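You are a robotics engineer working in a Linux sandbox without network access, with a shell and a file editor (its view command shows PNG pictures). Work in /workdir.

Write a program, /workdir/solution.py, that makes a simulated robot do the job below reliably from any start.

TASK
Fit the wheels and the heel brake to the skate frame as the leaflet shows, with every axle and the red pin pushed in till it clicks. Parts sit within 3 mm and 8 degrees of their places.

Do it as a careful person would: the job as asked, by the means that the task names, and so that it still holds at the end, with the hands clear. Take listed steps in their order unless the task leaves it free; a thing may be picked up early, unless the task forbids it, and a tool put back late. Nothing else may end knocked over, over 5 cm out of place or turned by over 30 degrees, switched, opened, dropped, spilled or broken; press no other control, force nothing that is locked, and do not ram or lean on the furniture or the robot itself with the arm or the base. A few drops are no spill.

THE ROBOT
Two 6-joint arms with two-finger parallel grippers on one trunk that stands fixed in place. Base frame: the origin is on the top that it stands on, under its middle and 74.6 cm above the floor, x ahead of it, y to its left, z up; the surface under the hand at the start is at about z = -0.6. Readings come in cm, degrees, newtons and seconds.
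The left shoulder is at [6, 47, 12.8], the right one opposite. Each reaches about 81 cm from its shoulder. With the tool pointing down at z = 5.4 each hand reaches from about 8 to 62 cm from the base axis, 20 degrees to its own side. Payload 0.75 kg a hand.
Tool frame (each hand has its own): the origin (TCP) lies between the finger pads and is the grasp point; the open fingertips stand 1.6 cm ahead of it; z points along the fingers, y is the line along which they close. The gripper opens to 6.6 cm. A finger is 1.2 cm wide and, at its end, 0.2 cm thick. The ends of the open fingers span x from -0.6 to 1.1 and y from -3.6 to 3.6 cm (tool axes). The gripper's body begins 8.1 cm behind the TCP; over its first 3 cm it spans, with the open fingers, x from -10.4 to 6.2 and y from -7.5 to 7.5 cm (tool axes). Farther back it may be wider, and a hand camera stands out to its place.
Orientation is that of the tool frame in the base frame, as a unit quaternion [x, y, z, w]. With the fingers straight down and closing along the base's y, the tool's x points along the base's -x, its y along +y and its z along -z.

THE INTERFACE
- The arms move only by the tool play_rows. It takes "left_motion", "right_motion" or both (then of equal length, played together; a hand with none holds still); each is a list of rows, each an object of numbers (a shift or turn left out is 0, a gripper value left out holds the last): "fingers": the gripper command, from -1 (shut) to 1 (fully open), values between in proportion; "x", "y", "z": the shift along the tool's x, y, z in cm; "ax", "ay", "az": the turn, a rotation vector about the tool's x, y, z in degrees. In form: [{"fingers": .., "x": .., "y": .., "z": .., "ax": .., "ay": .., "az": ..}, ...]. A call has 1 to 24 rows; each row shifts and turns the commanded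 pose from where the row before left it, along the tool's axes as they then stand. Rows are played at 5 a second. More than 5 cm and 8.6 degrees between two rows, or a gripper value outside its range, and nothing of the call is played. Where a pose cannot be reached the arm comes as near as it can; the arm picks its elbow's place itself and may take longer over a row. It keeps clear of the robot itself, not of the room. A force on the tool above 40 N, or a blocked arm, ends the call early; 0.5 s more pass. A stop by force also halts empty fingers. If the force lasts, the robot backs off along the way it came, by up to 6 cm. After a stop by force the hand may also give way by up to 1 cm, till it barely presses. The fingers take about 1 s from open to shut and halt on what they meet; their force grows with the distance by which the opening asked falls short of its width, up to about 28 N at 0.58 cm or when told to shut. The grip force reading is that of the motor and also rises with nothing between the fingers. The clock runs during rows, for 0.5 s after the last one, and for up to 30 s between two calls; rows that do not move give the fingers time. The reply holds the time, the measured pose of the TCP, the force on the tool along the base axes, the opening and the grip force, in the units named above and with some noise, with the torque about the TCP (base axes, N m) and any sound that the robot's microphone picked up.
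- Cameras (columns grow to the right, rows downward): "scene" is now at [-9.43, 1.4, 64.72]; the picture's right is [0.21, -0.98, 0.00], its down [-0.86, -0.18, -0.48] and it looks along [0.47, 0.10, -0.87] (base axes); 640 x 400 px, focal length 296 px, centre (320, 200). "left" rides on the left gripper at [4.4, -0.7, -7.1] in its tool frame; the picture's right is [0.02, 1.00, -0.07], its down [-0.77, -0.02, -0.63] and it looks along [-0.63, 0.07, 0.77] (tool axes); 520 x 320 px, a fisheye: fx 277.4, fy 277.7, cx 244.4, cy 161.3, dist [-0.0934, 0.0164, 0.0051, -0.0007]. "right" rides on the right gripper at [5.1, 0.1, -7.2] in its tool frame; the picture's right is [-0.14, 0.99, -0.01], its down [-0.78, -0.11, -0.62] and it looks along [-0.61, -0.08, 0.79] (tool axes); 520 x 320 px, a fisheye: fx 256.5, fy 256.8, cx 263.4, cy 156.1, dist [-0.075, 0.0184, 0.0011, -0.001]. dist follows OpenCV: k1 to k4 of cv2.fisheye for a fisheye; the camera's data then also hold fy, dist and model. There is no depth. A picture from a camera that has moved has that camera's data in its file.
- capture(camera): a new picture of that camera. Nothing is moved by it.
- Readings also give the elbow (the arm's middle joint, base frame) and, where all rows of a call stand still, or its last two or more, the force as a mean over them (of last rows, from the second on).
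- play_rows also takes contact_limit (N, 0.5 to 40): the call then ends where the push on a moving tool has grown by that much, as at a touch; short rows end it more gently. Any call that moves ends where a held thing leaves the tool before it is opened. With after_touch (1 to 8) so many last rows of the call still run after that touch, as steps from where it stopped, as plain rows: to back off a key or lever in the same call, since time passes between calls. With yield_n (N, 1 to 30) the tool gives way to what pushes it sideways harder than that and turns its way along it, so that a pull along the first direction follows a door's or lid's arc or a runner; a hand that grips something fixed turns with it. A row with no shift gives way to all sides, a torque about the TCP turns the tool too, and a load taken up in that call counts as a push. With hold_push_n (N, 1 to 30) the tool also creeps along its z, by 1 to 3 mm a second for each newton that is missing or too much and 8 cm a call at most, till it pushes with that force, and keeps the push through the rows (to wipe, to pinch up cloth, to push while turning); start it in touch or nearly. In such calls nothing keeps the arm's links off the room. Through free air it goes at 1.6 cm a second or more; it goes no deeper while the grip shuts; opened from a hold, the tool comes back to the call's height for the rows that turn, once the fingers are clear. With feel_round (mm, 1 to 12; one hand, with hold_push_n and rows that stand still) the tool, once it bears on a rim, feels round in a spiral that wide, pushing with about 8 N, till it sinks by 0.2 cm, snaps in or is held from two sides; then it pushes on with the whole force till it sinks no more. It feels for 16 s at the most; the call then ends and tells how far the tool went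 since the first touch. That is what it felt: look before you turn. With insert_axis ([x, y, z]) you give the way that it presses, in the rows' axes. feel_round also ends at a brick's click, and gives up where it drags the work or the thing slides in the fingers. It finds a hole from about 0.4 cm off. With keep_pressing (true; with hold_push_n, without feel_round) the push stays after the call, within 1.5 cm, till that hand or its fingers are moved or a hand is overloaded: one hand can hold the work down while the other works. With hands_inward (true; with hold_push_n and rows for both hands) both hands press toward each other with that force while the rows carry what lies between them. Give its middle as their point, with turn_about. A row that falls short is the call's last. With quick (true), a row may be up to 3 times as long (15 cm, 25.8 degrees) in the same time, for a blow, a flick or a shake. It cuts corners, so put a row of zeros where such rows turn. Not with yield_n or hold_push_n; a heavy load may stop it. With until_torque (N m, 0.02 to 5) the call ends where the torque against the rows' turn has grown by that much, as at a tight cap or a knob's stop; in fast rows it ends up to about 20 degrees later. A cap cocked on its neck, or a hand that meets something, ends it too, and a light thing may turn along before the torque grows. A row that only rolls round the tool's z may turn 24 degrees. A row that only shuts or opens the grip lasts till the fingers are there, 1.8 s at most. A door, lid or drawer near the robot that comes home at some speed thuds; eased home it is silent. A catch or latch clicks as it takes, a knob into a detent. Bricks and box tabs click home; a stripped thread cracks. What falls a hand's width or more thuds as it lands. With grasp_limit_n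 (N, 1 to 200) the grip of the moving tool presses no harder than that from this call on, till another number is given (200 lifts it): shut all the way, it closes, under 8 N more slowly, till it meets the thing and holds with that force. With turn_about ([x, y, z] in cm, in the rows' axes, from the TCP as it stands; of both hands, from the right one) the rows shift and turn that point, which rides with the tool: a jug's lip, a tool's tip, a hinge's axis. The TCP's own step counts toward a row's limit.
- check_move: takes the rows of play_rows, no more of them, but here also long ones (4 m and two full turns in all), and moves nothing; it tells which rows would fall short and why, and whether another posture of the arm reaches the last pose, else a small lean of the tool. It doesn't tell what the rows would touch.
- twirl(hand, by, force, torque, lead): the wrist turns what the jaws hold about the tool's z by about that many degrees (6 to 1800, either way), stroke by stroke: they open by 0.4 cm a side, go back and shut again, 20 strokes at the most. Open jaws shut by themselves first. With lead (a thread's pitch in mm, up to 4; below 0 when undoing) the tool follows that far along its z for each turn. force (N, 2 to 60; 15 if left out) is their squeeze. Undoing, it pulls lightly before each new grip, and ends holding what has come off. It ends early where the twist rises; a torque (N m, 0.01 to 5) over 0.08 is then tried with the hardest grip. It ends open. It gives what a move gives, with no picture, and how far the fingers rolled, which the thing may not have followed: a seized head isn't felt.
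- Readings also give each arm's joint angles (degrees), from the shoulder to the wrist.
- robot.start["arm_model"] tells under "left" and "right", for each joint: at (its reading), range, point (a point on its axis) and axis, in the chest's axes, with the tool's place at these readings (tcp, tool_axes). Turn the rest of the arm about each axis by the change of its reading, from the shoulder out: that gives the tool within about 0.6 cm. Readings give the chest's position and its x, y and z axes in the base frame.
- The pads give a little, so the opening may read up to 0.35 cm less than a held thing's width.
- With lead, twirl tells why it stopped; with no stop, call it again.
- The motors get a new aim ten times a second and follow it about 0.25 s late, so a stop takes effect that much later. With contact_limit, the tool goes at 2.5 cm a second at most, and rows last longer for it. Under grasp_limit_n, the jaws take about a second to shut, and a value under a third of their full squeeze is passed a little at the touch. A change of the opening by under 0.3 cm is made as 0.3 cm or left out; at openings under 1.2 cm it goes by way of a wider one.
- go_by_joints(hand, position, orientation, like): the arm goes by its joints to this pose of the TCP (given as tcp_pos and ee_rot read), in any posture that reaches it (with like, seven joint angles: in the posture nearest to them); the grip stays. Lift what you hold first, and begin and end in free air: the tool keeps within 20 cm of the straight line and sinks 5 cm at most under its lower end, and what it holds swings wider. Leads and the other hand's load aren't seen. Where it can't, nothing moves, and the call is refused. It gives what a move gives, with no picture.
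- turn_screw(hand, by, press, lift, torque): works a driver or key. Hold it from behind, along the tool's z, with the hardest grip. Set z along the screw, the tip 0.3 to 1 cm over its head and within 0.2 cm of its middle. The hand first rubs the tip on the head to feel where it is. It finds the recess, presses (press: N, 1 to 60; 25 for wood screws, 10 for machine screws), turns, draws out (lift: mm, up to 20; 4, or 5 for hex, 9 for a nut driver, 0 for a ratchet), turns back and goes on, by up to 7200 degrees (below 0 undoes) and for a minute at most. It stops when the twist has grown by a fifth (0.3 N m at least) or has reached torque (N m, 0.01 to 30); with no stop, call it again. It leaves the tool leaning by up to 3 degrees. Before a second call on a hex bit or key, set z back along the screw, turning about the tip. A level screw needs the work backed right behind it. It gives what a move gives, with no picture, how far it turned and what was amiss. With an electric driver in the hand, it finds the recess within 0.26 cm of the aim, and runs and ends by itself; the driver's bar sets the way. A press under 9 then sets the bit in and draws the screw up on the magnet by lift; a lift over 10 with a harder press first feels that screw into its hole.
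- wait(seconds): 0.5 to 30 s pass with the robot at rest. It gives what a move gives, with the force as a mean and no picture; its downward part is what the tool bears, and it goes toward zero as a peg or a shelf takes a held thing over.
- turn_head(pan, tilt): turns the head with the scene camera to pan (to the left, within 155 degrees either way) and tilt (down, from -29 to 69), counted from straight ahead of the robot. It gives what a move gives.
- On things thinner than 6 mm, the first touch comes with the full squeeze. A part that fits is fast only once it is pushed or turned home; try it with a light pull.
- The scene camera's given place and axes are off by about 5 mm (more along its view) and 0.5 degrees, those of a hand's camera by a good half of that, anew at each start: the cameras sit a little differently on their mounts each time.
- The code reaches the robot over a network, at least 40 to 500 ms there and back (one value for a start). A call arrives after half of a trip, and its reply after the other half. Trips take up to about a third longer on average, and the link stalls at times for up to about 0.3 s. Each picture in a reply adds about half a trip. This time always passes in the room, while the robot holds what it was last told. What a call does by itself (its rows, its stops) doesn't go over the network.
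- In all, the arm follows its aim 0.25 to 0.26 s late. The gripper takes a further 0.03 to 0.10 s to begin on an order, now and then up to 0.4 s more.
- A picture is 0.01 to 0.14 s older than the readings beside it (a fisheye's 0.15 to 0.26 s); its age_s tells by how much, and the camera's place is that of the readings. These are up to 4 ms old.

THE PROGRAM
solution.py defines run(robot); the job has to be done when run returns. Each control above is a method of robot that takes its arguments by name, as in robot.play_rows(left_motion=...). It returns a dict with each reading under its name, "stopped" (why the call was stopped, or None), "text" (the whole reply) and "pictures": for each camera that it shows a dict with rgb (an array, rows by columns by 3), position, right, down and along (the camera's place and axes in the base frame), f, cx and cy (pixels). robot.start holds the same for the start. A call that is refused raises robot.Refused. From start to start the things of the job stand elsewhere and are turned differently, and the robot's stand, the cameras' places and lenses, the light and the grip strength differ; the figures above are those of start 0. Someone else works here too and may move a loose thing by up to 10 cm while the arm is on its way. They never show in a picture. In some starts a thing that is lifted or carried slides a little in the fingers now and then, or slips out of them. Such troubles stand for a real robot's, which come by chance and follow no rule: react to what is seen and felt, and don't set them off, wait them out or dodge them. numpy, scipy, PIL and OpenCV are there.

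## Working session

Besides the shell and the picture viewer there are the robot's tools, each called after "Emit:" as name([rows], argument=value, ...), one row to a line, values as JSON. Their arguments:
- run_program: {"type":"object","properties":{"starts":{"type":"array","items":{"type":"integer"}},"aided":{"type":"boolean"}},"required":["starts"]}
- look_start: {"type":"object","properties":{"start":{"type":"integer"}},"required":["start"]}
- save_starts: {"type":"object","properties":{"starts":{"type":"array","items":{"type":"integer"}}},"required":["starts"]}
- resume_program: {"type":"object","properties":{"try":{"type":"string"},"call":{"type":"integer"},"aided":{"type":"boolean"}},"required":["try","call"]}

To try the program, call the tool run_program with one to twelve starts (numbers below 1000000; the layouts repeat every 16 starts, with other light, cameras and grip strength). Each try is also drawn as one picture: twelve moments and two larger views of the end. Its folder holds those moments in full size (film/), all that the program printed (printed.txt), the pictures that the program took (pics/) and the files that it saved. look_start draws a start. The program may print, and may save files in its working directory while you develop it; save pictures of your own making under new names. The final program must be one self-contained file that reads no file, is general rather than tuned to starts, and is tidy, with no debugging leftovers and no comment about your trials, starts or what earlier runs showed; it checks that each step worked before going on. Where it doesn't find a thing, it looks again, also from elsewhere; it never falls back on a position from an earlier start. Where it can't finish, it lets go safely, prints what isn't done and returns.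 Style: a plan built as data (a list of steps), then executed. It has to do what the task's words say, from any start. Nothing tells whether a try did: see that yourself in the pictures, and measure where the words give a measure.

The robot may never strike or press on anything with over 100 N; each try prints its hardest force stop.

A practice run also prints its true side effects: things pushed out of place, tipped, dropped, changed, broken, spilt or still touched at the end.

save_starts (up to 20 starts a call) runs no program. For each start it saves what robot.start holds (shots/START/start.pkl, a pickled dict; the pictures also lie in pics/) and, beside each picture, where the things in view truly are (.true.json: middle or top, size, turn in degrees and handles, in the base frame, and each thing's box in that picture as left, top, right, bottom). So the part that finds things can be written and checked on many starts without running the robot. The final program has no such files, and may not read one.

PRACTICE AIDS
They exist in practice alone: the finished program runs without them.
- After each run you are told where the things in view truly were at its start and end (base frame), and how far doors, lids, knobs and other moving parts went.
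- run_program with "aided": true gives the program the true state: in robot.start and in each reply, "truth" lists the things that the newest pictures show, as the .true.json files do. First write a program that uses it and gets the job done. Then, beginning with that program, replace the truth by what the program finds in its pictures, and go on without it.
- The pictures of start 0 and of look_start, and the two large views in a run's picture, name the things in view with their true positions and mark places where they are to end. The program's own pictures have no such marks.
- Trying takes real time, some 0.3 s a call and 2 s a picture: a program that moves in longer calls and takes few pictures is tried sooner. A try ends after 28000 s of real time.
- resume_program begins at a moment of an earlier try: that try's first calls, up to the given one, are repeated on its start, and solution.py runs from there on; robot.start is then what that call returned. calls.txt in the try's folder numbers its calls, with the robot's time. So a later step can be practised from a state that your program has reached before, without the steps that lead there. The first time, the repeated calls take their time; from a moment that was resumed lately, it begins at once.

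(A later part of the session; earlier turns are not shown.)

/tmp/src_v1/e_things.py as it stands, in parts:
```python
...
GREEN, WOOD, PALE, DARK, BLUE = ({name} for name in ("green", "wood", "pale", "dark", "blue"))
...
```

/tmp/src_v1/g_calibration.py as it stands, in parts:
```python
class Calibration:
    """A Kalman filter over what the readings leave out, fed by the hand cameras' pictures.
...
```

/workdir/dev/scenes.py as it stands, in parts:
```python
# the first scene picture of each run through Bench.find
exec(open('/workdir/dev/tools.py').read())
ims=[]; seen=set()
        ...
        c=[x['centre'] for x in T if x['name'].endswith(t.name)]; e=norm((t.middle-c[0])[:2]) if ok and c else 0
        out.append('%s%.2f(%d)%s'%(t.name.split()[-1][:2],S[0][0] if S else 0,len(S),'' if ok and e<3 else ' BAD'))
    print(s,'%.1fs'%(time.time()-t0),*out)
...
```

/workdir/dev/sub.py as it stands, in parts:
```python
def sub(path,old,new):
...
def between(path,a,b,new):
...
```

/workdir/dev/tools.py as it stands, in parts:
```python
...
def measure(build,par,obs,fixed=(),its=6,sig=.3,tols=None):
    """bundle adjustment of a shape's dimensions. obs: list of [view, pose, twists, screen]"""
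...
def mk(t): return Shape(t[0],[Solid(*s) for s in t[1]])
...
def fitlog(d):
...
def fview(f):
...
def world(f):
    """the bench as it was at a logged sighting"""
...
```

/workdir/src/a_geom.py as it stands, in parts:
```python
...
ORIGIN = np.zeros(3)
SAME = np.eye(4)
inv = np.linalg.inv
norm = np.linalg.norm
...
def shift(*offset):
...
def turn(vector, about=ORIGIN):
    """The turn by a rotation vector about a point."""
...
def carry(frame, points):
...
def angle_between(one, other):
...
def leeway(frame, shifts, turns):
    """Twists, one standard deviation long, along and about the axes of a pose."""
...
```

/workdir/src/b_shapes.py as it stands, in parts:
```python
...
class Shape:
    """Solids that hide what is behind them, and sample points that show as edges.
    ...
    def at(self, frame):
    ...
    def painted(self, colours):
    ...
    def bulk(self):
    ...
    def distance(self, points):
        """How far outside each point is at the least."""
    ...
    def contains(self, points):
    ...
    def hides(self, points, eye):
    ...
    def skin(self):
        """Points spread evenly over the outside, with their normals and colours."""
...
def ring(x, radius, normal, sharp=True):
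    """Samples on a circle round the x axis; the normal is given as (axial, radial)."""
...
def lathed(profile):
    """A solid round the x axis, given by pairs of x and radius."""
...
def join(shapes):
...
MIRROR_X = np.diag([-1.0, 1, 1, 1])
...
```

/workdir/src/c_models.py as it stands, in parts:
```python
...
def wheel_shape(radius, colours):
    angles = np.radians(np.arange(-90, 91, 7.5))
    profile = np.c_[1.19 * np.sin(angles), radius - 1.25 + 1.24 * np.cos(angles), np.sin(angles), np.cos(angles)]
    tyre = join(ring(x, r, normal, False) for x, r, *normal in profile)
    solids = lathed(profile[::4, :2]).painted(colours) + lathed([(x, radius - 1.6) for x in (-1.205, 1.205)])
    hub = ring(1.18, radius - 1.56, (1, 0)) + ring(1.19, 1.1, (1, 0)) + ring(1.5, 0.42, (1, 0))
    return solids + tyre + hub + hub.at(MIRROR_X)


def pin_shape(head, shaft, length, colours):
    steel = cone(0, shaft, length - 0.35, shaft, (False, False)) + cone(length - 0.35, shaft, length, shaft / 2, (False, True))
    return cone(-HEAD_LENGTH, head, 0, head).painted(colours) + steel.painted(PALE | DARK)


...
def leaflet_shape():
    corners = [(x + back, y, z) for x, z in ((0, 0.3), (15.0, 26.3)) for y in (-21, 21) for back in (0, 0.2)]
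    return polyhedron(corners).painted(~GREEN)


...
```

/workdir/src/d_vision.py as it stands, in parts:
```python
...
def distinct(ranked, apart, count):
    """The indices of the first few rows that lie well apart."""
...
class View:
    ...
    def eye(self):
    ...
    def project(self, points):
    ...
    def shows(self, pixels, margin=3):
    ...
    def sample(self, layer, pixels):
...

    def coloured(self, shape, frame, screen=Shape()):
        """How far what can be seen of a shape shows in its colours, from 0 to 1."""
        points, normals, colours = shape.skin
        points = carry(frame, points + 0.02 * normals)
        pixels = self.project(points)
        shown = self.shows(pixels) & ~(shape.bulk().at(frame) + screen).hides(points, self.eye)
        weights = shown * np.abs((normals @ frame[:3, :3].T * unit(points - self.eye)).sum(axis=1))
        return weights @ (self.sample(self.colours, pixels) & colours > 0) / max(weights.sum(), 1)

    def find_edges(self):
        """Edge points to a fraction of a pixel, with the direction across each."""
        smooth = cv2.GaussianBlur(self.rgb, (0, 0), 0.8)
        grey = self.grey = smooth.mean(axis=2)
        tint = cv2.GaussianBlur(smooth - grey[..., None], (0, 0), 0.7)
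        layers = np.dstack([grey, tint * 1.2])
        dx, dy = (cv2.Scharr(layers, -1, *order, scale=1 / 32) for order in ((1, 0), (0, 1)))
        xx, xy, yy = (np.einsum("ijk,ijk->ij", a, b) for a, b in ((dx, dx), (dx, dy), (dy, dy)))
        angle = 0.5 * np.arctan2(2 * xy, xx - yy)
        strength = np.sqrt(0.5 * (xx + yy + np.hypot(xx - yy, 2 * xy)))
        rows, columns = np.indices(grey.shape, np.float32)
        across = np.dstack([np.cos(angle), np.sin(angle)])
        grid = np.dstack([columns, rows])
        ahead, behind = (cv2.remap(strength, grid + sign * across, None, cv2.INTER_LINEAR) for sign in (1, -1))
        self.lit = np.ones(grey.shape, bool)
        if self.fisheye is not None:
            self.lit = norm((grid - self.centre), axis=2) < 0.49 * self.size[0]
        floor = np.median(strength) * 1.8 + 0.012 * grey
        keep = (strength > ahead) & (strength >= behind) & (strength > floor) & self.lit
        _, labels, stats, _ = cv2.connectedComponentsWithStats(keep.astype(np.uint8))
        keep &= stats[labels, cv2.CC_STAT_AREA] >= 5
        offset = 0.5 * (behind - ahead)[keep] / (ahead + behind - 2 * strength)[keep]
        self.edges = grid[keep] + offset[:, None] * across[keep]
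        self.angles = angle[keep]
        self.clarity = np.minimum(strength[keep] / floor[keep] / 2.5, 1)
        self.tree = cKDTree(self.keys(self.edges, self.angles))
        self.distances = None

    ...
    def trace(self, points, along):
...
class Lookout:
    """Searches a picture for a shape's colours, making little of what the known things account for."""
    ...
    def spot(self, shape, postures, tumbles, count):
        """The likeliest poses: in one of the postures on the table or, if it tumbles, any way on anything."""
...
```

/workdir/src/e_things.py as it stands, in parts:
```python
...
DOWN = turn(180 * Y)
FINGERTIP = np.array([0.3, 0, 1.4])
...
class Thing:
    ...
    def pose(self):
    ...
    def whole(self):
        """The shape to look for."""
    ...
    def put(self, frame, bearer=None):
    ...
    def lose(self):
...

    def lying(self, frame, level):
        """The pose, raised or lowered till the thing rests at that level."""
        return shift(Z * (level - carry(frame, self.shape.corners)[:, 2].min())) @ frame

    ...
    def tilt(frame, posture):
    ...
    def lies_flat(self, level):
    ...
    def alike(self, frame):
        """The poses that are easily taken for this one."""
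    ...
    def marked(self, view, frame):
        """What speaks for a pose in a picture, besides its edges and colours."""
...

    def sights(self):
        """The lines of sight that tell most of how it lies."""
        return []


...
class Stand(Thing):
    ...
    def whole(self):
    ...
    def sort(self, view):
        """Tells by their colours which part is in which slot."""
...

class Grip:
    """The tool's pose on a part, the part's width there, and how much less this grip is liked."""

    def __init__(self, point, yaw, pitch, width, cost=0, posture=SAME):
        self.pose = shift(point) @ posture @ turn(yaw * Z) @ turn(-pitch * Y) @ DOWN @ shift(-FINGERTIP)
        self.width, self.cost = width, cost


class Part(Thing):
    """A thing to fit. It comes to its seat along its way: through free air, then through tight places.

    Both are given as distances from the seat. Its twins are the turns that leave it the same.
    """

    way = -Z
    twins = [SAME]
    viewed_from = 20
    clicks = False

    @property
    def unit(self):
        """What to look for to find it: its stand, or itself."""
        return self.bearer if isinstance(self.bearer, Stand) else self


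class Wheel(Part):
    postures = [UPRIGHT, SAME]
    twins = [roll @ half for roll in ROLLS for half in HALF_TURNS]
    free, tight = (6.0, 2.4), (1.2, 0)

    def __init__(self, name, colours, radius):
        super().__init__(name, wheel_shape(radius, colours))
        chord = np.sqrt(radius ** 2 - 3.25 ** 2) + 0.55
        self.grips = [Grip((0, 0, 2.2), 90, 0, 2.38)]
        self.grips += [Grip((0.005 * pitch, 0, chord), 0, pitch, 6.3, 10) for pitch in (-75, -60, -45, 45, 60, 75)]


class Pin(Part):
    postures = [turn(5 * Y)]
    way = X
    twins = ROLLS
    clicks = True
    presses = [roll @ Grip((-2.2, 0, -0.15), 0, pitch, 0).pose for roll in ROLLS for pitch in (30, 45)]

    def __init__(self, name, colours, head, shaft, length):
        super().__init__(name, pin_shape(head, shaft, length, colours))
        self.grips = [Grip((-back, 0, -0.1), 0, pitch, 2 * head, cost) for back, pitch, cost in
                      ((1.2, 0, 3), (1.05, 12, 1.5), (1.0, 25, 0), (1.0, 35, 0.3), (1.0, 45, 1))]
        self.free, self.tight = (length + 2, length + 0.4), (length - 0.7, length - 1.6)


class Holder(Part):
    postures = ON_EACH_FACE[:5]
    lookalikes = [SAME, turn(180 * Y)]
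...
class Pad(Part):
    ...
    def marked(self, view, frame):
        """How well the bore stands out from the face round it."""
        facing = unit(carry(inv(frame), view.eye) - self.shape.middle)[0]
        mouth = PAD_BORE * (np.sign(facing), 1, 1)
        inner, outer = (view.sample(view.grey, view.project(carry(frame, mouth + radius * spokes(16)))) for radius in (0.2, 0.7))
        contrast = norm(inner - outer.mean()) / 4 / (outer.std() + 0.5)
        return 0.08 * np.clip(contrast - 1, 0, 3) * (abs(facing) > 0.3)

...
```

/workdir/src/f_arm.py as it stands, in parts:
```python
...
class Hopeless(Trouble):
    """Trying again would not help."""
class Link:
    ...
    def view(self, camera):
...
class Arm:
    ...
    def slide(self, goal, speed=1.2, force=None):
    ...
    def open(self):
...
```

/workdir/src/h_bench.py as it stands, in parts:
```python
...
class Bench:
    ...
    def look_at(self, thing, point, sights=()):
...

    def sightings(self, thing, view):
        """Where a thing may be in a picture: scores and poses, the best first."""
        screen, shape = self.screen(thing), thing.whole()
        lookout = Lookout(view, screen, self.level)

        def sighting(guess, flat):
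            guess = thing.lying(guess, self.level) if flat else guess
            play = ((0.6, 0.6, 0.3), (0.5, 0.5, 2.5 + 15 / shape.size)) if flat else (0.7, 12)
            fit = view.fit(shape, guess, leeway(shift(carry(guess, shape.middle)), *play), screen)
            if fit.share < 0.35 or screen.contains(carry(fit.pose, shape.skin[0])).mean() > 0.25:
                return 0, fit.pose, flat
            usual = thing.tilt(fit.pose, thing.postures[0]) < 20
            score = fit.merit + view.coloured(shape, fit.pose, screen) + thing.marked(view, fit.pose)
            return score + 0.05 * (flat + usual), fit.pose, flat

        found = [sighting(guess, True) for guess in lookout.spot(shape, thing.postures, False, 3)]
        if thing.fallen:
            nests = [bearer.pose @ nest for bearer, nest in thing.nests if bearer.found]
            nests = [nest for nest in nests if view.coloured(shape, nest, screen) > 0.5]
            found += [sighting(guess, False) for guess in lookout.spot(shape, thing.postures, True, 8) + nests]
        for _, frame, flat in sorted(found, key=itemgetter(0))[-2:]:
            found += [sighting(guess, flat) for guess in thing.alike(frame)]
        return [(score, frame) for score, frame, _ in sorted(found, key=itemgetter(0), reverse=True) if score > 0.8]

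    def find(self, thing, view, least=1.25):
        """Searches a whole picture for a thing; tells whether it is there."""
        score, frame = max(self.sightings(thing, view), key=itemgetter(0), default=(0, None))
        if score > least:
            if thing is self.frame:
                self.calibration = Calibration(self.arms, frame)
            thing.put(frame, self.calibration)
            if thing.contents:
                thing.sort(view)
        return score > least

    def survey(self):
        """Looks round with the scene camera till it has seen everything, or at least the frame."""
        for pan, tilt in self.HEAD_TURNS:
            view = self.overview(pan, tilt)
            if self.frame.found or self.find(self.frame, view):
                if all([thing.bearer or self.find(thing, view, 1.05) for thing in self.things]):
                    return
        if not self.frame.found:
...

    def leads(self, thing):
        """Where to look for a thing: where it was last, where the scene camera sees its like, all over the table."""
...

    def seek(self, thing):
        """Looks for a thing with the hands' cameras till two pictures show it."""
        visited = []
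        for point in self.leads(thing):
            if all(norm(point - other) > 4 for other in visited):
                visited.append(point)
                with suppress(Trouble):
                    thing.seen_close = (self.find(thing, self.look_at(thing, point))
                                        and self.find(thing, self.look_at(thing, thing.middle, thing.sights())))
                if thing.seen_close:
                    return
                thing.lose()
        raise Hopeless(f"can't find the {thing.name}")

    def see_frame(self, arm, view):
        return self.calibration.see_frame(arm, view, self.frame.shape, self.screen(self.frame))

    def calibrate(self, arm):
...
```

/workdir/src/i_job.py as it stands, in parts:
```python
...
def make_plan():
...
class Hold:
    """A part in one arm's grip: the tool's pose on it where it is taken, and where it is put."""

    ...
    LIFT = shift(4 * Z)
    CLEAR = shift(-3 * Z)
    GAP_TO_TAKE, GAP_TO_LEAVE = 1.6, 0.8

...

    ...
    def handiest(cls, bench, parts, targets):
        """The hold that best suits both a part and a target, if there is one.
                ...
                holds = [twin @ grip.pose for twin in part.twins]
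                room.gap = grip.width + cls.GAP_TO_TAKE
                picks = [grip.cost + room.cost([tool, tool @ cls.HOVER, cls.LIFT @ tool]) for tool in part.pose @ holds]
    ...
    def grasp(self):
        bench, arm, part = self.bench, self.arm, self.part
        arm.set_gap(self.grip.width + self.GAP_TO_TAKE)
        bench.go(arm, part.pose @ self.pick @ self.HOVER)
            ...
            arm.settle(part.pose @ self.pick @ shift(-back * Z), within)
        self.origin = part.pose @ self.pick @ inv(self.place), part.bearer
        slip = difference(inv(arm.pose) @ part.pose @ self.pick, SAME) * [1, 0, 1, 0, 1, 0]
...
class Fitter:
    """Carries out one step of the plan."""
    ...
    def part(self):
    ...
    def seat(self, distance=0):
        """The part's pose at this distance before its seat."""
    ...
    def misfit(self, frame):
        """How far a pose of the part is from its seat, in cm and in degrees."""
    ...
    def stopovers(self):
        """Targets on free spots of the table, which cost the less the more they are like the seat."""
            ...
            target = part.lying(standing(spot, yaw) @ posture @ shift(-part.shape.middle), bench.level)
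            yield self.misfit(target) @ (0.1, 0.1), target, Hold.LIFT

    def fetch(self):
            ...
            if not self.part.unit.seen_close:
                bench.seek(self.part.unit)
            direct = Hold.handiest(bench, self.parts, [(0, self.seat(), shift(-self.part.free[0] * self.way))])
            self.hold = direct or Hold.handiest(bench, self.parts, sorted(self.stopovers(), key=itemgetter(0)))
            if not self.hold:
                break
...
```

View /tmp/a.png

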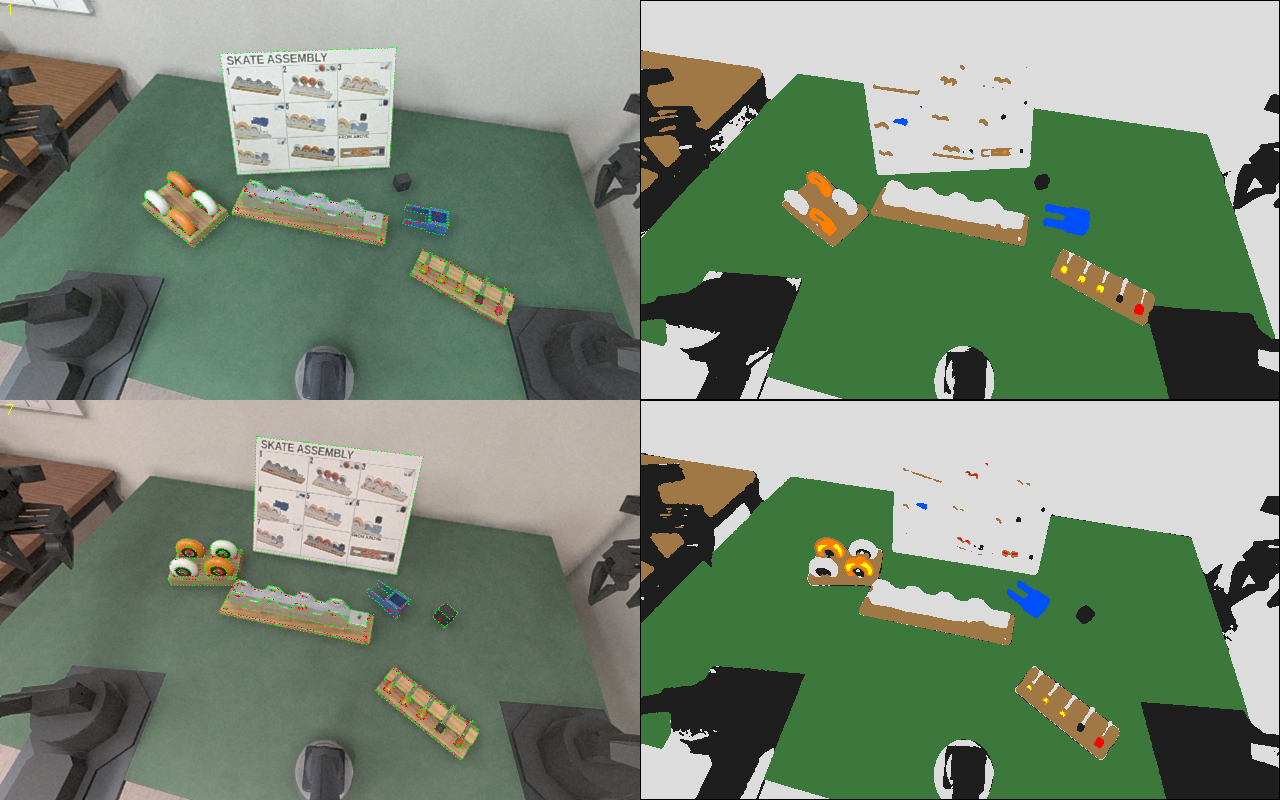

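```bash
cd /workdir; python - <<'E'
exec(open('/workdir/dev/sub.py').read())
sub('dev/scenes.py','ok and e<3','ok and e<4.5')
sub('src/c_models.py','painted(~GREEN)','painted(~(GREEN | DARK))')
between('src/c_models.py','    solids = lathed(profile','def pin_shape','''    hub = ring(1.18, radius - 1.56, (1, 0)) + ring(1.19, 1.1, (1, 0)) + ring(1.5, 0.42, (1, 0))
    boss = lathed([(x, 0.6) for x in (-1.5, 1.5)]) + lathed([(x, 1.1) for x in (-1.215, 1.215)])
    solids = lathed(profile[::4, :2]).painted(colours) + lathed([(x, radius - 1.6) for x in (-1.202, 1.202)])
    return solids + boss.painted(PALE | DARK) + tyre + hub + hub.at(MIRROR_X)


''')
between('src/d_vision.py','    def coloured(self','    def find_edges','''    def coloured(self, shape, frame, screen=Shape()):
        """How far what can be seen of a shape shows in its colours, from 0 to 1; less if little can be seen."""
        points, normals, colours = shape.skin
        points = carry(frame, points + 0.02 * normals)
        pixels = self.project(points)
        areas = np.abs((normals @ frame[:3, :3].T * unit(points - self.eye)).sum(axis=1))
        areas *= ~shape.bulk().at(frame).hides(points, self.eye)
        shown = areas * (self.shows(pixels) & ~screen.hides(points, self.eye))
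        return shown @ (self.sample(self.colours, pixels) & colours > 0) / max(shown.sum(), 0.4 * areas.sum(), 1)

''')
sub('src/e_things.py','''        return 0.08 * np.clip(contrast - 1, 0, 3) * (abs(facing) > 0.3)''','''        return 0.08 * np.clip(contrast - 1, 0, 3) * (abs(facing) > 0.015 * norm(view.eye - frame[:3, 3]))''')
sub('src/e_things.py','''
    def sights(self):
        return [side * self.pose[:3, 0] - 0.9 * Z for side in (-1, 1)]
''','')
sub('src/e_things.py','''        return self.bearer if isinstance(self.bearer, Stand) else self
''','''        return self.bearer if isinstance(self.bearer, Stand) else self

    def sights(self):
        return [side * self.pose[:3, 0] - 1.1 * Z for side in (-1, 1)]
''')
sub('src/e_things.py','''(length - 0.7, length - 1.6)
''','''(length - 0.7, length - 1.6)

    def sights(self):
        return [side * np.cross(self.pose[:3, 0], Z) - 2 * Z for side in (-1, 1)]
''')
between('src/e_things.py','class Grip:','class Part(','''class Grip:
    """The tool's pose on a part, the part's width there, and how much less this grip is liked."""

    spare = 1.6
    sink = None

    def __init__(self, point, yaw, pitch, width, cost=0, posture=SAME):
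        self.pose = shift(point) @ posture @ turn(yaw * Z) @ turn(-pitch * Y) @ DOWN @ shift(-FINGERTIP)
        self.width, self.cost = width, cost


class BossGrip(Grip):
    """For a wheel that lies flat, too wide for the fingers: they rest on its bearing and pinch the boss."""

    spare = 0.9
    sink = 0.35 * X

    def __init__(self, yaw, pitch):
        super().__init__((-1.68, 0, 0.005 * -abs(pitch)), yaw, pitch, 1.2, 14 - 0.1 * abs(pitch))


''')
between('src/e_things.py','        chord = np.sqrt','class Pin(','\n\n')
sub('src/e_things.py','''    free, tight = (6.0, 2.4), (1.2, 0)
''','''    grips = [Grip((0, 0, 2.2), 90, 0, 2.38)]
    grips += [BossGrip(yaw, side * pitch) for yaw, side in ((0, 1), (180, -1)) for pitch in (50, 62, 74)]
    free, tight = (6.0, 2.4), (1.2, 0)
''')
between('src/h_bench.py','    def sightings(self','    def survey(self','''    def sightings(self, thing, view):
        """Where a thing may be in a picture: a score and a pose for each place, the best first."""
        screen, shape = self.screen(thing), thing.whole()
        lookout = Lookout(view, screen, self.level)

        def sighting(guess, flat):
            guess = thing.lying(guess, self.level) if flat else guess
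            play = ((0.6, 0.6, 0.3), (0.5, 0.5, 2.5 + 15 / shape.size)) if flat else (0.7, 12)
            fit = view.fit(shape, guess, leeway(shift(carry(guess, shape.middle)), *play), screen)
            if fit.share < 0.35 or screen.contains(carry(fit.pose, shape.skin[0])).mean() > 0.25:
                return 0, fit.pose, flat
            usual = thing.tilt(fit.pose, thing.postures[0]) < 20
            score = fit.merit + view.coloured(shape, fit.pose, screen) + thing.marked(view, fit.pose)
            return score + 0.05 * (flat + usual), fit.pose, flat

        found = [sighting(guess, True) for guess in lookout.spot(shape, thing.postures, False, 4)]
        if thing.found:
            found.append(sighting(thing.pose, thing.lies_flat(self.level)))
        if thing.fallen:
            nests = [nest for nest in thing.nest_poses() if view.coloured(shape, nest, screen) > 0.5]
            found += [sighting(guess, False) for guess in lookout.spot(shape, thing.postures, True, 8) + nests]
        for _, frame, flat in sorted(found, key=itemgetter(0))[-2:]:
            found += [sighting(guess, flat) for guess in thing.alike(frame)]
        found = sorted(((score, frame) for score, frame, _ in found if score > 0.9), key=itemgetter(0), reverse=True)
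        return [found[index] for index in distinct(np.array([carry(frame, shape.middle) for _, frame in found]), 4, 3)]

    def find(self, thing, view, least, near=None):
        """Takes a thing's pose from a picture, if it shows there well enough; tells whether it does."""
        for score, frame in self.sightings(thing, view):
            if score > least and (near is None or norm(carry(frame, thing.shape.middle) - near) < 4):
                if thing is self.frame:
                    self.calibration = Calibration(self.arms, frame)
                thing.put(frame, self.calibration)
                if thing.contents:
                    thing.sort(view)
                return True
        return False

''')
sub('src/h_bench.py','self.find(self.frame, view):','self.find(self.frame, view, 1.25):')
between('src/h_bench.py','    def seek(self','    def see_frame','''    def seek(self, thing):
        """Looks for a thing with the hands' cameras till two pictures show it at one place."""
        visited = []
        for point in self.leads(thing):
            if any(norm(point - other) < 4 for other in visited):
                continue
            visited.append(point)
            with suppress(Trouble):
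                for score, frame in self.sightings(thing, self.look_at(thing, point)):
                    thing.put(frame, self.calibration)
                    if score > 1.2 and self.find(thing, self.look_at(thing, thing.middle, thing.sights()), 1.35, thing.middle):
                        thing.seen_close = True
                        return
            thing.lose()
        raise Hopeless(f"can't find the {thing.name}")

''')
sub('src/e_things.py','''    def lying(self, frame, level):''','''    def nest_poses(self):
        return [bearer.pose @ nest for bearer, nest in self.nests if bearer.found]

    def lying(self, frame, level):''')
sub('src/i_job.py','GAP_TO_TAKE, GAP_TO_LEAVE = 1.6, 0.8','GAP_TO_LEAVE = 0.8')
sub('src/i_job.py','grip.width + cls.GAP_TO_TAKE','grip.width + grip.spare')
sub('src/i_job.py','self.grip.width + self.GAP_TO_TAKE','self.grip.width + self.grip.spare')
sub('src/i_job.py','''        self.origin = part.pose''','''        if self.grip.sink is not None:
            arm.slide(part.pose @ self.pick @ inv(self.grip.pose) @ shift(self.grip.sink) @ self.grip.pose, 0.2, ORIGIN)
        self.origin = part.pose''')
sub('src/i_job.py','''            yield self.misfit(target) @ (0.1, 0.1), target, Hold.LIFT
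''','''            yield self.misfit(target) @ (0.1, 0.2), target, Hold.LIFT
        if isinstance(part, Wheel):
            rivals = join(other.shape.bulk().at(other.pose) for other in bench.parts if other.found and other is not part)
            for nest, height in itertools.product(part.nest_poses(), (0.3, 1.9, 2.3)):
                target = shift(height * Z) @ nest
                if rivals.distance(carry(nest, part.shape.skin[0])).min() > 0.1:
                    yield 2 * height + 0.3 * min(self.misfit(nest)[0], 5), target, Hold.LIFT
''')
sub('src/i_job.py','''                bench.seek(self.part.unit)
''','''                bench.seek(self.part.unit)
            if all(self.misfit(self.part.pose) < self.TOLERANCE):
                return self.part.put(self.part.pose, self.base)
''')
E
dev/build.sh dev/x_wheels.py; python - <<'E'
exec(open('/workdir/dev/tools.py').read())
F=fitlog('/workdir/runs/018_start4')
for k in (34,35,40,50):
    f=F[k]; b,t=world(f); t0=time.time(); S=b.sightings(t,fview(f)); print(k,time.time()-t0,[(round(s,2),p[:3,3]) for s,p in S])
t.put(S[0][1],b.calibration)
for step in make_plan()[:4:3]:
    ft=Fitter(b,step); ft.parts=[t]; t0=time.time()
    print(Hold.handiest(b,[t],[(0,ft.seat(),shift(6*Z))]))
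    s=Hold.handiest(b,[t],sorted(ft.stopovers(),key=itemgetter(0)))
    print(time.time()-t0,s.arm.side,angle_between((s.part.pose@s.pick)[:3,2],-Z),angle_between((s.target@s.place)[:3,2],-Z),(inv(b.frame.pose)@s.target)[:3])
E
```

```text
34 1.515441656112671 [(np.float64(1.57), array([31.44, -6.07,  5.7 ])), (np.float64(1.56), array([30.26,  0.42,  7.88]))]
35 2.2570431232452393 [(np.float64(1.98), array([ 43.92, -10.61,   1.62])), (np.float64(1.56), array([31.22, -5.78,  7.45])), (np.float64(1.53), array([28.93,  5.03,  6.92]))]
40 1.6282196044921875 [(np.float64(1.8), array([44.14, -7.96,  1.79]))]
50 1.6049394607543945 [(np.float64(1.82), array([44.22, -6.26,  1.83]))]
None
19.10331130027771 left 40.88985303889645 50.051182650661666 [[ 1.   -0.06  0.    1.85]
 [ 0.06  1.   -0.   24.22]
 [-0.    0.    1.    4.33]]
None
19.109131574630737 left 40.88985303889645 50.051182650661666 [[ 1.   -0.06  0.    1.85]
 [ 0.06  1.   -0.   24.22]
 [-0.    0.    1.    4.33]]
```

Emit:
run_program(starts=[0,4], aided=true)

```text
start 0: the program ran to its end; ended at 472 s after 196 calls; force stops 0; side effects: none; picture: runs/019_start0/film.png
truly, at the start (base frame, cm): white wheel middle [38.5, 29.1, 3.6], turned 81.0 degrees; orange wheel middle [31.8, 30.2, 3.8], turned 81.0 degrees; orange wheel middle [40.0, 38.3, 3.8], turned -100.0 degrees; white wheel middle [33.3, 39.4, 3.6], turned 81.0 degrees; brake holder middle [31.6, -16.8, 1.2], turned -91.0 degrees; brake pad middle [42.0, -26.9, 1.3], turned -109.0 degrees; gold axle middle [22.4, -7.1, 1.4], turned -90.0 degrees; gold axle middle [22.4, -11.1, 1.4], turned -90.0 degrees; gold axle middle [22.4, -15.1, 1.4], turned -90.0 degrees; black axle middle [22.8, -19.1, 1.4], turned -90.0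 degrees; red pin middle [22.8, -23.1, 1.3], turned -90.0 degrees; axle rest middle [22.2, -15.1, 0.4], turned -90.0 degrees; wheel rack middle [35.9, 34.3, 0.7], turned -99.0 degrees; skate leaflet middle [61.5, 5.3, 12.7], turned -75.0 degrees
truly, at the end (base frame, cm): white wheel middle [29.4, -2.0, 6.0], turned -81.0 degrees; orange wheel middle [28.1, 5.7, 6.0], turned 99.0 degrees; orange wheel middle [40.0, 38.4, 3.8], turned -101.0 degrees; white wheel middle [33.3, 39.4, 3.6], turned 80.0 degrees; brake holder middle [31.6, -16.8, 1.2], turned -91.0 degrees; brake pad middle [42.0, -26.9, 1.3], turned -109.0 degrees; gold axle middle [22.4, -7.1, 1.4], turned -90.0 degrees; gold axle middle [22.4, -11.1, 1.4], turned -90.0 degrees; gold axle middle [22.4, -15.1, 1.4], turned -90.0 degrees; black axle middle [22.8, -19.1, 1.4], turned -90.0 degrees; red pin middle [22.8, -23.1, 1.3], turned -90.0 degrees; wheel rack middle [35.8, 34.4, 0.7], turned -100.0 degrees; axle rest middle [22.2, -15.1, 0.4], turned -90.0 degrees
white wheel into place 4: forced drop; trying again
white wheel into place 4: the white wheel is not where it was; trying again
white wheel into place 4: the fingers missed the white wheel; trying again
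Done: white wheel into place 4
orange wheel into place 3: forced drop; trying again
Done: orange wheel into place 3

start 4: the program ran to its end; ended at 624 s after 224 calls; force stops 6, the hardest at 44 N; side effects: none; picture: runs/019_start4/film.png
truly, at the start (base frame, cm): white wheel middle [28.0, 27.2, 4.1], turned 103.0 degrees; orange wheel middle [21.4, 25.6, 4.3], turned 103.0 degrees; orange wheel middle [26.0, 36.1, 4.3], turned 103.0 degrees; white wheel middle [19.3, 34.9, 4.1], turned -77.0 degrees; brake holder middle [35.5, -24.4, 1.8], turned -114.0 degrees; brake pad middle [51.7, -30.7, 1.8], turned -94.0 degrees; gold axle middle [23.6, -24.6, 1.9], turned -73.0 degrees; gold axle middle [24.7, -28.5, 1.9], turned -73.0 degrees; gold axle middle [25.9, -32.3, 1.9], turned -73.0 degrees; black axle middle [27.4, -36.0, 1.9], turned -73.0 degrees; red pin middle [28.5, -39.9, 1.8], turned -73.0 degrees; skate leaflet middle [58.2, -0.1, 13.2], turned -92.0 degrees; axle rest middle [25.6, -32.4, 1.0], turned -73.0 degrees; wheel rack middle [23.7, 31.0, 1.2], turned -77.0 degrees
truly, at the end (base frame, cm): 
white wheel into place 4: forced drop; trying again
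Done: white wheel into place 4
orange wheel into place 3: forced drop; trying again
orange wheel into place 3: the left arm stopped: stopped in row 3 (left hand): the force on the tool passed its limit at 40 N (the readings are from after the stop); the commanded pose is now the measured one; trying again
orange wheel into place 3: the left arm stopped: stopped in row 3 (left hand): the force on the tool passed its limit at 44 N (the readings are from after the stop); the commanded pose is now the measured one; trying again
orange wheel into place 3: the left arm stopped: stopped in row 2 (left hand): the force on the tool passed its limit at 44 N (the readings are from after the stop); the commanded pose is now the measured one; trying again
orange wheel into place 3: the left arm stopped: stopped in row 3 (left hand): the force on the tool passed its limit at 42 N (the readings are from after the stop); the commanded pose is now the measured one; trying again
orange wheel into place 3: the left arm stopped: stopped in row 2 (left hand): the force on the tool passed its limit at 40 N (the readings are from after the stop); the commanded pose is now the measured one; trying again
Stopped: the left arm stopped: stopped in row 2 (left hand): the force on the tool passed its limit at 43 N (the readings are from after the stop); the commanded pose is now the measured one. Not done: orange wheel into place 3
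```

```bash
cd /workdir; cat > dev/t.sh <<'E'
#!/bin/sh
# t.sh RUN from to [exclude-regex] : trace lines by call number
awk -v a=$2 -v b=$3 '$1>=a && $1<=b' /workdir/runs/$1/trace.txt | grep -Ev "${4:-fit#|settle|back_off|seek |grasp |advance|let_go}" | sed 's/  */ /g; s/est-true/E/; s/read \[/[/' | cut -c1-${5:-165}
E
chmod +x dev/t.sh; dev/t.sh 019_start0 44 108 "fit#|settle|back_off|seek |grasp |advance|let_go|travel"; echo; dev/t.sh 019_start4 100 140
```

```text
 44 sightings: #32 white wheel 1.58 1.52 at 28.90 4.87 6.20 up 0.03 0.00 1.00 
 46 sightings: #33 white wheel 1.91 1.46 1.45 at 45.92 13.21 1.08 up 1.00 -0.00 0.00 
 46 handiest: right [26.9 1.5 5.6] tilt pick 24 place 0 width 2.4 to [29.2 -1.8 6.1] up [0. 0. 1.]
 50 locate: white wheel 26.49 1.41 5.47 
 53 locate: white wheel 26.72 1.31 5.35 
 61 TROUBLE the white wheel is not where it was
 63 slide: miss 0.01 -0.28 -0.26 force 0 [0.23, 0.19, -3.85]
 66 sightings: #37 white wheel 1.95 1.49 1.41 at 45.72 12.95 1.23 up 1.00 0.01 0.02 
 68 sightings: #38 white wheel 1.93 1.53 at 45.65 13.28 1.23 up 1.00 -0.00 -0.00 
 68 handiest: none
 68 handiest: left [45.7 13.3 1.2] tilt pick 28 place 62 width 1.2 to [28.6 2. 8. ] up [0. 0. 1.]
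 71 locate: white wheel 45.51 13.10 1.15 
 74 locate: white wheel 45.33 13.02 1.32 
 78 locate: white wheel 45.38 12.98 1.22 
 80 slide: miss 0.01 -0.04 0.17 force 0 [1.04, -0.78, 2.68]
 81 set_gap: 0.00 -> 0.00 (21 N)
 81 TROUBLE the fingers missed the white wheel
 83 slide: miss 0.07 0.22 -0.62 force 0 [4.68, -5.26, -2.5]
 86 sightings: #42 white wheel 1.86 at 45.66 13.02 1.09 up 1.00 0.01 0.02 E -0.27 0.47 0.19 yaw -5.9 tilt 180/1
 88 sightings: #43 white wheel 1.95 1.54 at 45.70 13.12 1.32 up 1.00 0.00 0.02 E -0.21 0.56 0.42 yaw 0.2 tilt 180/1
 88 handiest: none
 88 handiest: left [45.7 13.1 1.3] tilt pick 28 place 62 width 1.2 to [28.6 2. 8. ] up [0. 0. 1.]
 91 locate: white wheel 45.58 13.15 1.12 E -0.33 0.61 0.22 yaw -0.8 tilt 180/1
 94 locate: white wheel 45.56 13.20 1.23 E -0.33 0.66 0.32 yaw 0.7 tilt 180/1
 96 locate: white wheel 45.58 12.95 0.97 E -0.36 0.42 0.07 yaw -3.9 tilt 180/1
 98 slide: miss 0.07 -0.24 0.30 force 0 [0.78, -1.0, 4.99]
 99 set_gap: 0.00 -> 1.10 (28 N)
 100 slide: miss -0.24 0.23 -0.84 force 0 [0.3, 0.16, -5.79]
 101 check: at 18.30 12.20 -2.05 -73.70 66.01 73.10 | hand 0.14 0.00 -0.13 -0.01 0.22 0.02 gap 1.10 E -0.29 0.42 0.06 yaw 33.4 tilt 179/179
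 101 set_down []
 104 check: at 0.11 3.83 5.97 -0.30 0.26 -0.34 | hand 0.10 -0.00 -0.10 -0.06 -0.60 0.03 gap 1.10 E -0.26 0.19 0.28 yaw 2.9 tilt 89/90
 106 slide: miss -0.04 -0.03 -0.17 force 1 [0.04, -0.51, 1.64]
 108 slide: miss 0.15 0.09 -0.42 force 0 [0.45, 0.83, -4.15]

 100 slide: miss -0.15 0.11 -0.10 force 0 [-0.43, -0.62, -4.43]
 101 check: at 1.52 36.33 1.39 20.50 0.98 2.31 | hand -0.04 0.02 0.01 -0.56 -0.32 -0.03 gap 2.33 E -0.44 0.29 0.00 yaw -0.2 tilt 91/90
 102 travel: left q [-62 52 32 -6 78 18] at [32.1 -7.3 15.8]
 103 check: at -0.07 0.08 5.71 0.88 -0.38 0.19 | hand -0.04 0.02 0.02 -0.86 -0.31 -0.04 gap 2.33 E 0.07 0.14 0.07 yaw 0.7 tilt 91/89
 106 check: at -0.03 0.14 2.34 0.55 0.09 0.17 | hand -0.04 0.02 0.02 -0.99 -0.31 -0.08 gap 2.33 E 0.03 0.22 -0.01 yaw 0.7 tilt 90/90
 108 slide: miss -0.01 -0.05 0.07 force 0 [6.12, -12.57, -0.09]
 109 check: at -0.03 -0.04 1.28 -0.23 0.02 0.09 | hand -0.04 0.02 0.01 -1.01 -0.31 -0.18 gap 2.33 E 0.07 0.23 0.02 yaw 0.7 tilt 90/90
 110 slide: miss -0.01 -0.02 0.18 force 0 [1.1, -2.89, 1.55]
 111 check: at 0.00 -0.01 0.21 -0.40 -0.04 0.43 | hand -0.04 0.01 0.00 -1.02 -0.30 -0.24 gap 2.33 E 0.10 0.16 0.05 yaw 1.0 tilt 91/90
 113 slide: miss -0.15 -0.06 0.25 force 0 [2.48, -5.89, -2.0]
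 115 inspect: at -0.04 -0.04 -0.01 -0.02 0.20 -0.49 E 0.08 0.23 0.03 yaw 0.1 tilt 90/90
 115 carry_out ======== orange wheel into place 3 t=327 cpu=61
 115 handiest: left [20.9 25.7 4.3] tilt pick 0 place 10 width 2.4 to [30.8 -0.6 6.6] up [0. 0. 1.]
 117 travel: left q [-54 -9 114 0 73 22] at [20.5 26.9 14.9]
 118 locate: orange wheel 20.90 25.70 4.24 E -0.47 0.19 -0.05 yaw 0.4 tilt 90/90
 120 locate: orange wheel 20.92 25.67 4.23 E -0.46 0.16 -0.06 yaw 0.4 tilt 90/90
 123 locate: orange wheel 20.91 25.69 4.20 E -0.46 0.17 -0.10 yaw 0.5 tilt 90/90
 125 set_gap: 0.00 -> 2.36 (33 N)
 126 slide: miss -0.11 0.28 -0.05 force 0 [-0.46, -0.69, -4.76]
 127 check: at -5.08 28.00 1.52 10.80 1.43 2.59 | hand -0.02 0.00 -0.02 -0.07 -0.14 0.15 gap 2.36 E -0.50 0.13 -0.07 yaw 0.3 tilt 90/91
 127 FORCED DROP row 7 of 18
 129 set_gap: 0.00 -> 0.00 (24 N)
 129 TROUBLE forced drop
 131 slide: miss -0.07 0.27 -0.32 force 0 [-0.25, -1.1, -3.24]
 132 travel: left q [-60 39 56 0 96 0] at [28.4 7.5 14.3]
 134 sightings: #75 orange wheel []
 135 travel: left q [ 14 -18 103 -2 96 2] at [25.7 51.3 24.8]
 137 sightings: #77 orange wheel 1.73 1.30 at 7.67 31.89 1.32 up 1.00 0.02 0.05 E -0.11 0.11 -0.08 yaw 25.5 tilt 180/3
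 138 travel: left q [-86 2 114 0 93 -18] at [ 7.1 28.9 12.8]
 139 sightings: #78 orange wheel 1.81 at 7.26 31.86 1.25 up 1.00 -0.00 0.00 E -0.52 0.16 -0.15 yaw -10.7 tilt 180/0
 140 travel: left q [-87 -26 110 1 101 -2] at [ 7.1 32.4 23.8]
```

```bash
cd /workdir; dev/t.sh 019_start4 141 166; python dev/show.py 019_start4 2 1.4 79 80 82 83; cp /tmp/a.png /tmp/b.png; python dev/show.py 019_start0 2 1.4 32 33 34 35
```

```text
 141 sightings: #79 orange wheel 1.86 at 7.28 31.82 0.82 up 1.00 -0.01 0.00 E -0.51 0.11 -0.58 yaw 2.8 tilt 180/1
 141 handiest: none
 141 handiest: left [ 7.3 31.8 0.8] tilt pick 27 place 63 width 1.2 to [20.9 25.8 4.6] up [-0. -0. 1.]
 143 travel: left q [-98 1 120 8 85 16] at [ 6.4 29.5 9.9]
 144 locate: orange wheel 7.37 31.96 0.88 E -0.39 0.24 -0.52 yaw 50.7 tilt 180/3
 146 locate: orange wheel 7.40 31.97 1.01 E -0.37 0.24 -0.39 yaw 48.8 tilt 180/3
 150 !! stops so far: 1, the hardest at 40 N | stopped in row 3 (left hand): the force on the tool passed its limit at 40 N (the readings are from after the stop); t
 150 TROUBLE the left arm stopped: stopped in row 3 (left hand): the force on the tool passed its limit at 40 N (the readings are from after the stop); the command
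 151 !! stops so far: 1, the hardest at 40 N
 152 !! stops so far: 1, the hardest at 40 N
 152 slide: miss 0.05 0.28 -0.53 force 0 [0.64, -0.28, -4.11]
 152 handiest: none
 152 handiest: left [ 7.4 32. 1. ] tilt pick 27 place 63 width 1.2 to [20.9 25.8 4.6] up [-0. -0. 1.]
 153 !! stops so far: 1, the hardest at 40 N
 154 !! stops so far: 1, the hardest at 40 N
 154 travel: left q [-59 -5 127 -17 82 -37] at [ 9. 31.2 9.7]
 155 locate: orange wheel 7.24 31.80 1.02 E -0.67 0.02 -0.38 yaw -70.9 tilt 180/2
 156 !! stops so far: 1, the hardest at 40 N
 157 !! stops so far: 1, the hardest at 40 N
 158 locate: orange wheel 7.26 31.79 1.05 E -0.65 0.01 -0.35 yaw -70.4 tilt 180/2
 159 !! stops so far: 1, the hardest at 40 N
 160 !! stops so far: 1, the hardest at 40 N
 161 !! stops so far: 2, the hardest at 44 N | stopped in row 3 (left hand): the force on the tool passed its limit at 44 N (the readings are from after the stop); t
 161 TROUBLE the left arm stopped: stopped in row 3 (left hand): the force on the tool passed its limit at 44 N (the readings are from after the stop); the command
 162 !! stops so far: 2, the hardest at 44 N
 163 !! stops so far: 2, the hardest at 44 N
 163 slide: miss 0.06 -0.01 -0.27 force 0 [-0.8, -0.39, -3.73]
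 163 handiest: none
 163 handiest: left [ 7.3 31.8 1. ] tilt pick 29 place 63 width 1.2 to [20.9 25.8 4.6] up [-0. -0. 1.]
 164 !! stops so far: 2, the hardest at 44 N
 165 !! stops so far: 2, the hardest at 44 N
 165 travel: left q [-98 3 120 8 86 17] at [ 6.4 29.5 9.7]
 166 locate: orange wheel 7.26 31.91 0.97 E -0.51 0.20 -0.43 yaw -71.5 tilt 180/2
```

View /tmp/b.png

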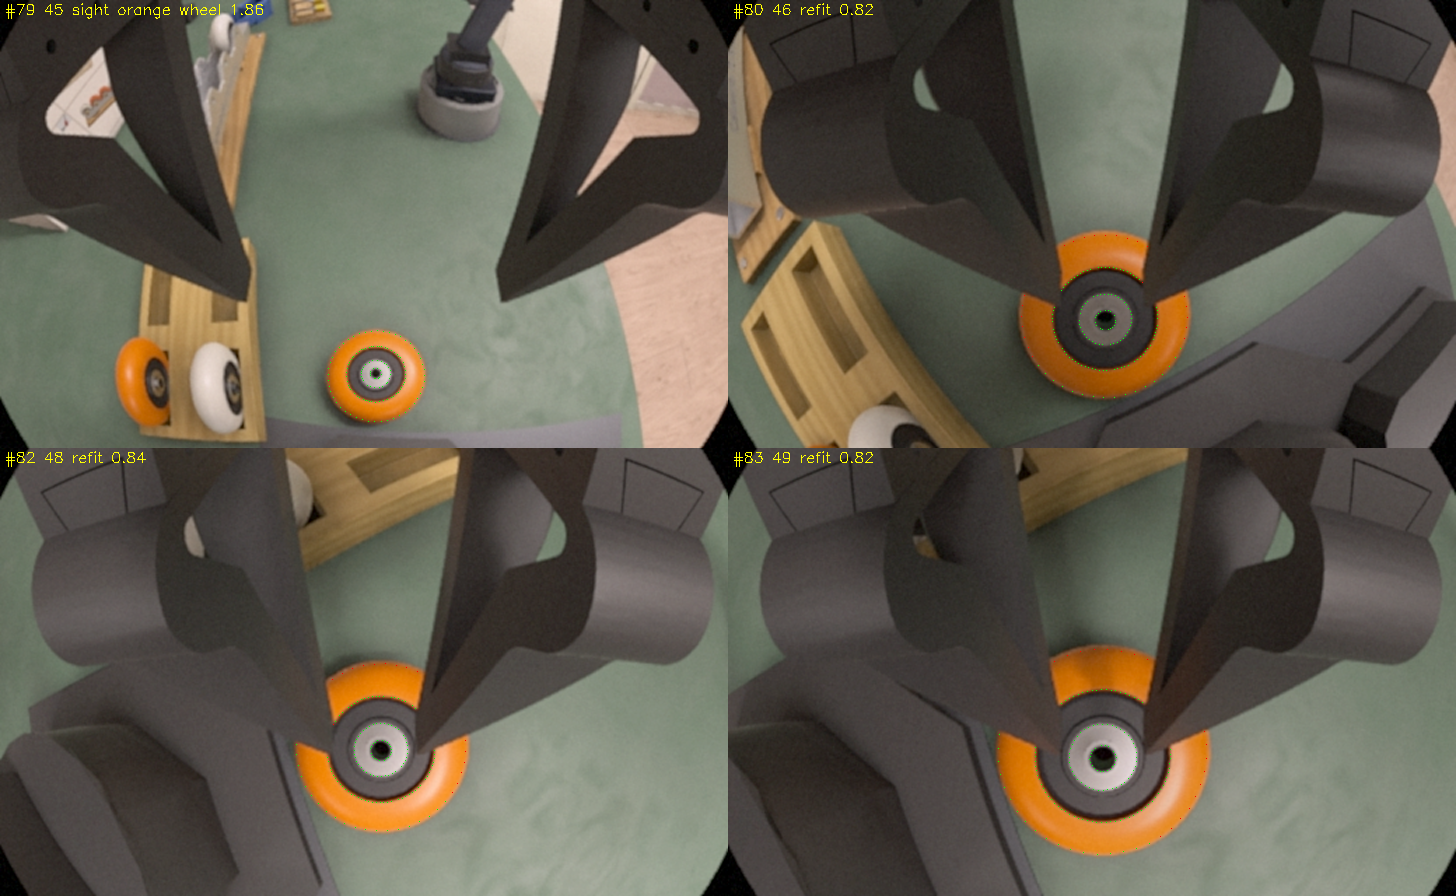

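View /tmp/a.png

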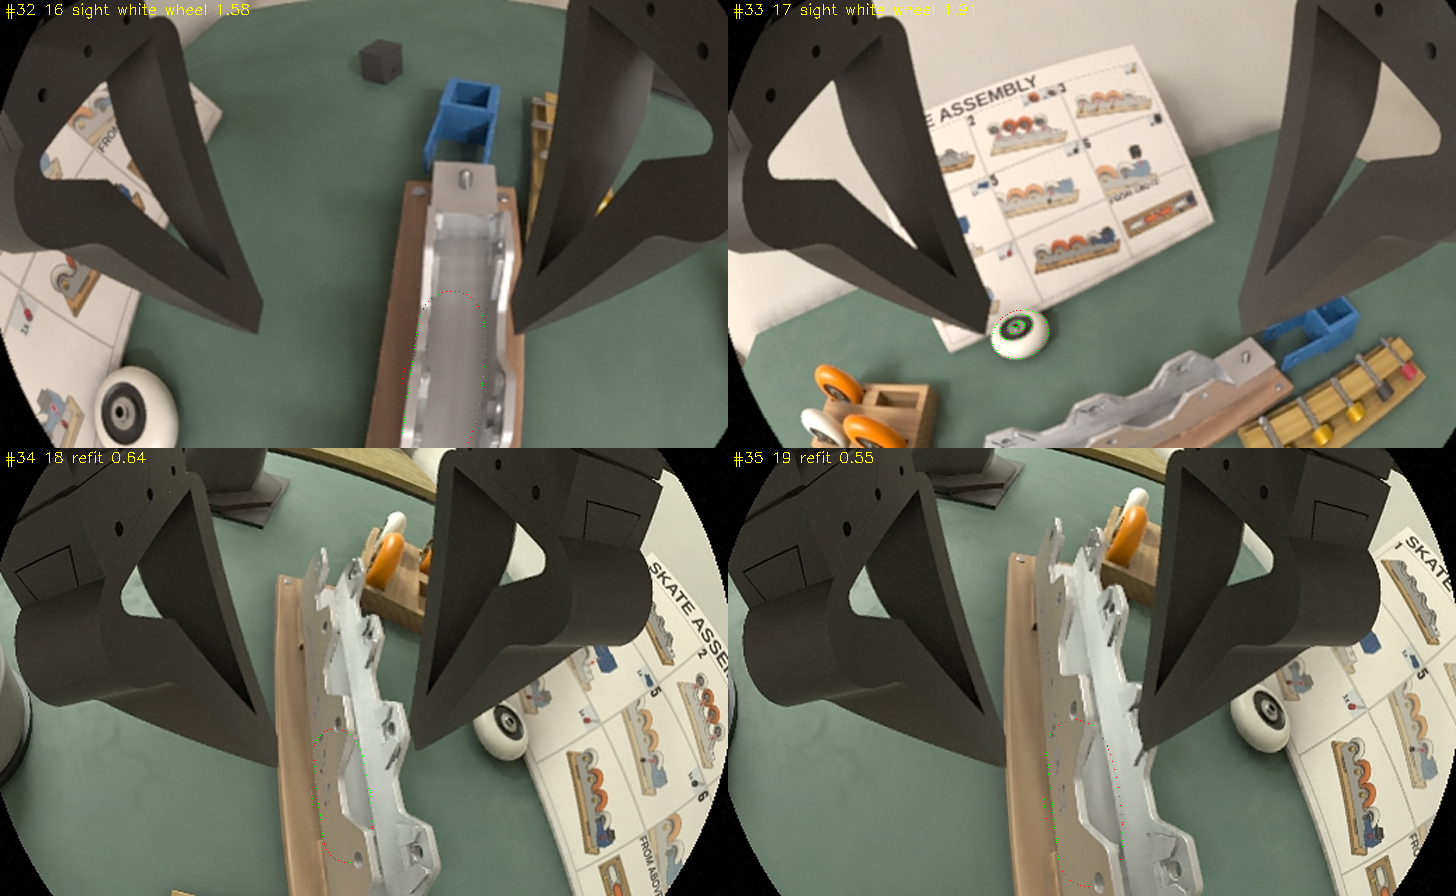

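```bash
cd /workdir; python - <<'E'
exec(open('/workdir/dev/tools.py').read())
def build(R,w,t,hr,hx,br,bx,bore,boss,top):
    a=np.radians(np.arange(-90,91,7.5))
    tyre=join(ring(w*np.sin(x),R-t+t*np.cos(x),(np.sin(x)/w,np.cos(x)/t),False) for x in a)
    hub=ring(hx,hr,(1,0))+ring(bx,br,(1,0))+ring(top,bore,(1,0))+ring(top,boss,(1,1))
    return tyre+hub+hub.at(MIRROR_X)+lathed([(min(w,1.1)*np.sin(x),R-t+t*np.cos(x)-.02) for x in a[::4]])
import re
for name,R in (('white',3.59),('orange',3.79)):
    obs=[]; n0=None
    for d in ('018_start0','018_start4','019_start0','019_start4'):
        F=fitlog('/workdir/runs/'+d); lv=None; cur=None
        for f in F:
            if f['who'].startswith('sight'):
                cur=f['who']; lv=f['world'][0][0][2,3] if f['world'][0][0] is not None else None
            if cur==f'sight {name} wheel' and f['who'] in (cur,'refit') and abs(f['pose'][2,0])>.98 and 'scene' not in f['path']:
                T=f['pose'].copy(); v=fview(f); T[:3,3]=v.eye+(T[:3,3]-v.eye)*(lv+1.5-v.eye[2])/(T[2,3]-v.eye[2])
                obs.append([v,T,leeway(shift(T[:3,3]),(.3,.3,.02),(1,1,0)),mk(f['screen'])])
    print(name,len(obs))
    measure(build,dict(R=R,w=1.19,t=1.24,hr=R-1.55,hx=1.18,br=1.1,bx=1.19,bore=.42,boss=.6,top=1.5),obs[:30],its=7,sig=.1)
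E
```

```text
white 61
share 0.841
R=3.589, w=1.210(0.02), t=1.322(0.07), hr=2.150, hx=1.178, br=1.094, bx=1.147, bore=0.378, boss=0.606, top=1.486
orange 14
share 0.975
R=3.762, w=1.130(0.09), t=1.266(0.10), hr=2.139, hx=1.196(0.05), br=1.091, bx=1.183(0.06), bore=0.398, boss=0.406(0.02), top=1.620(0.07)
```

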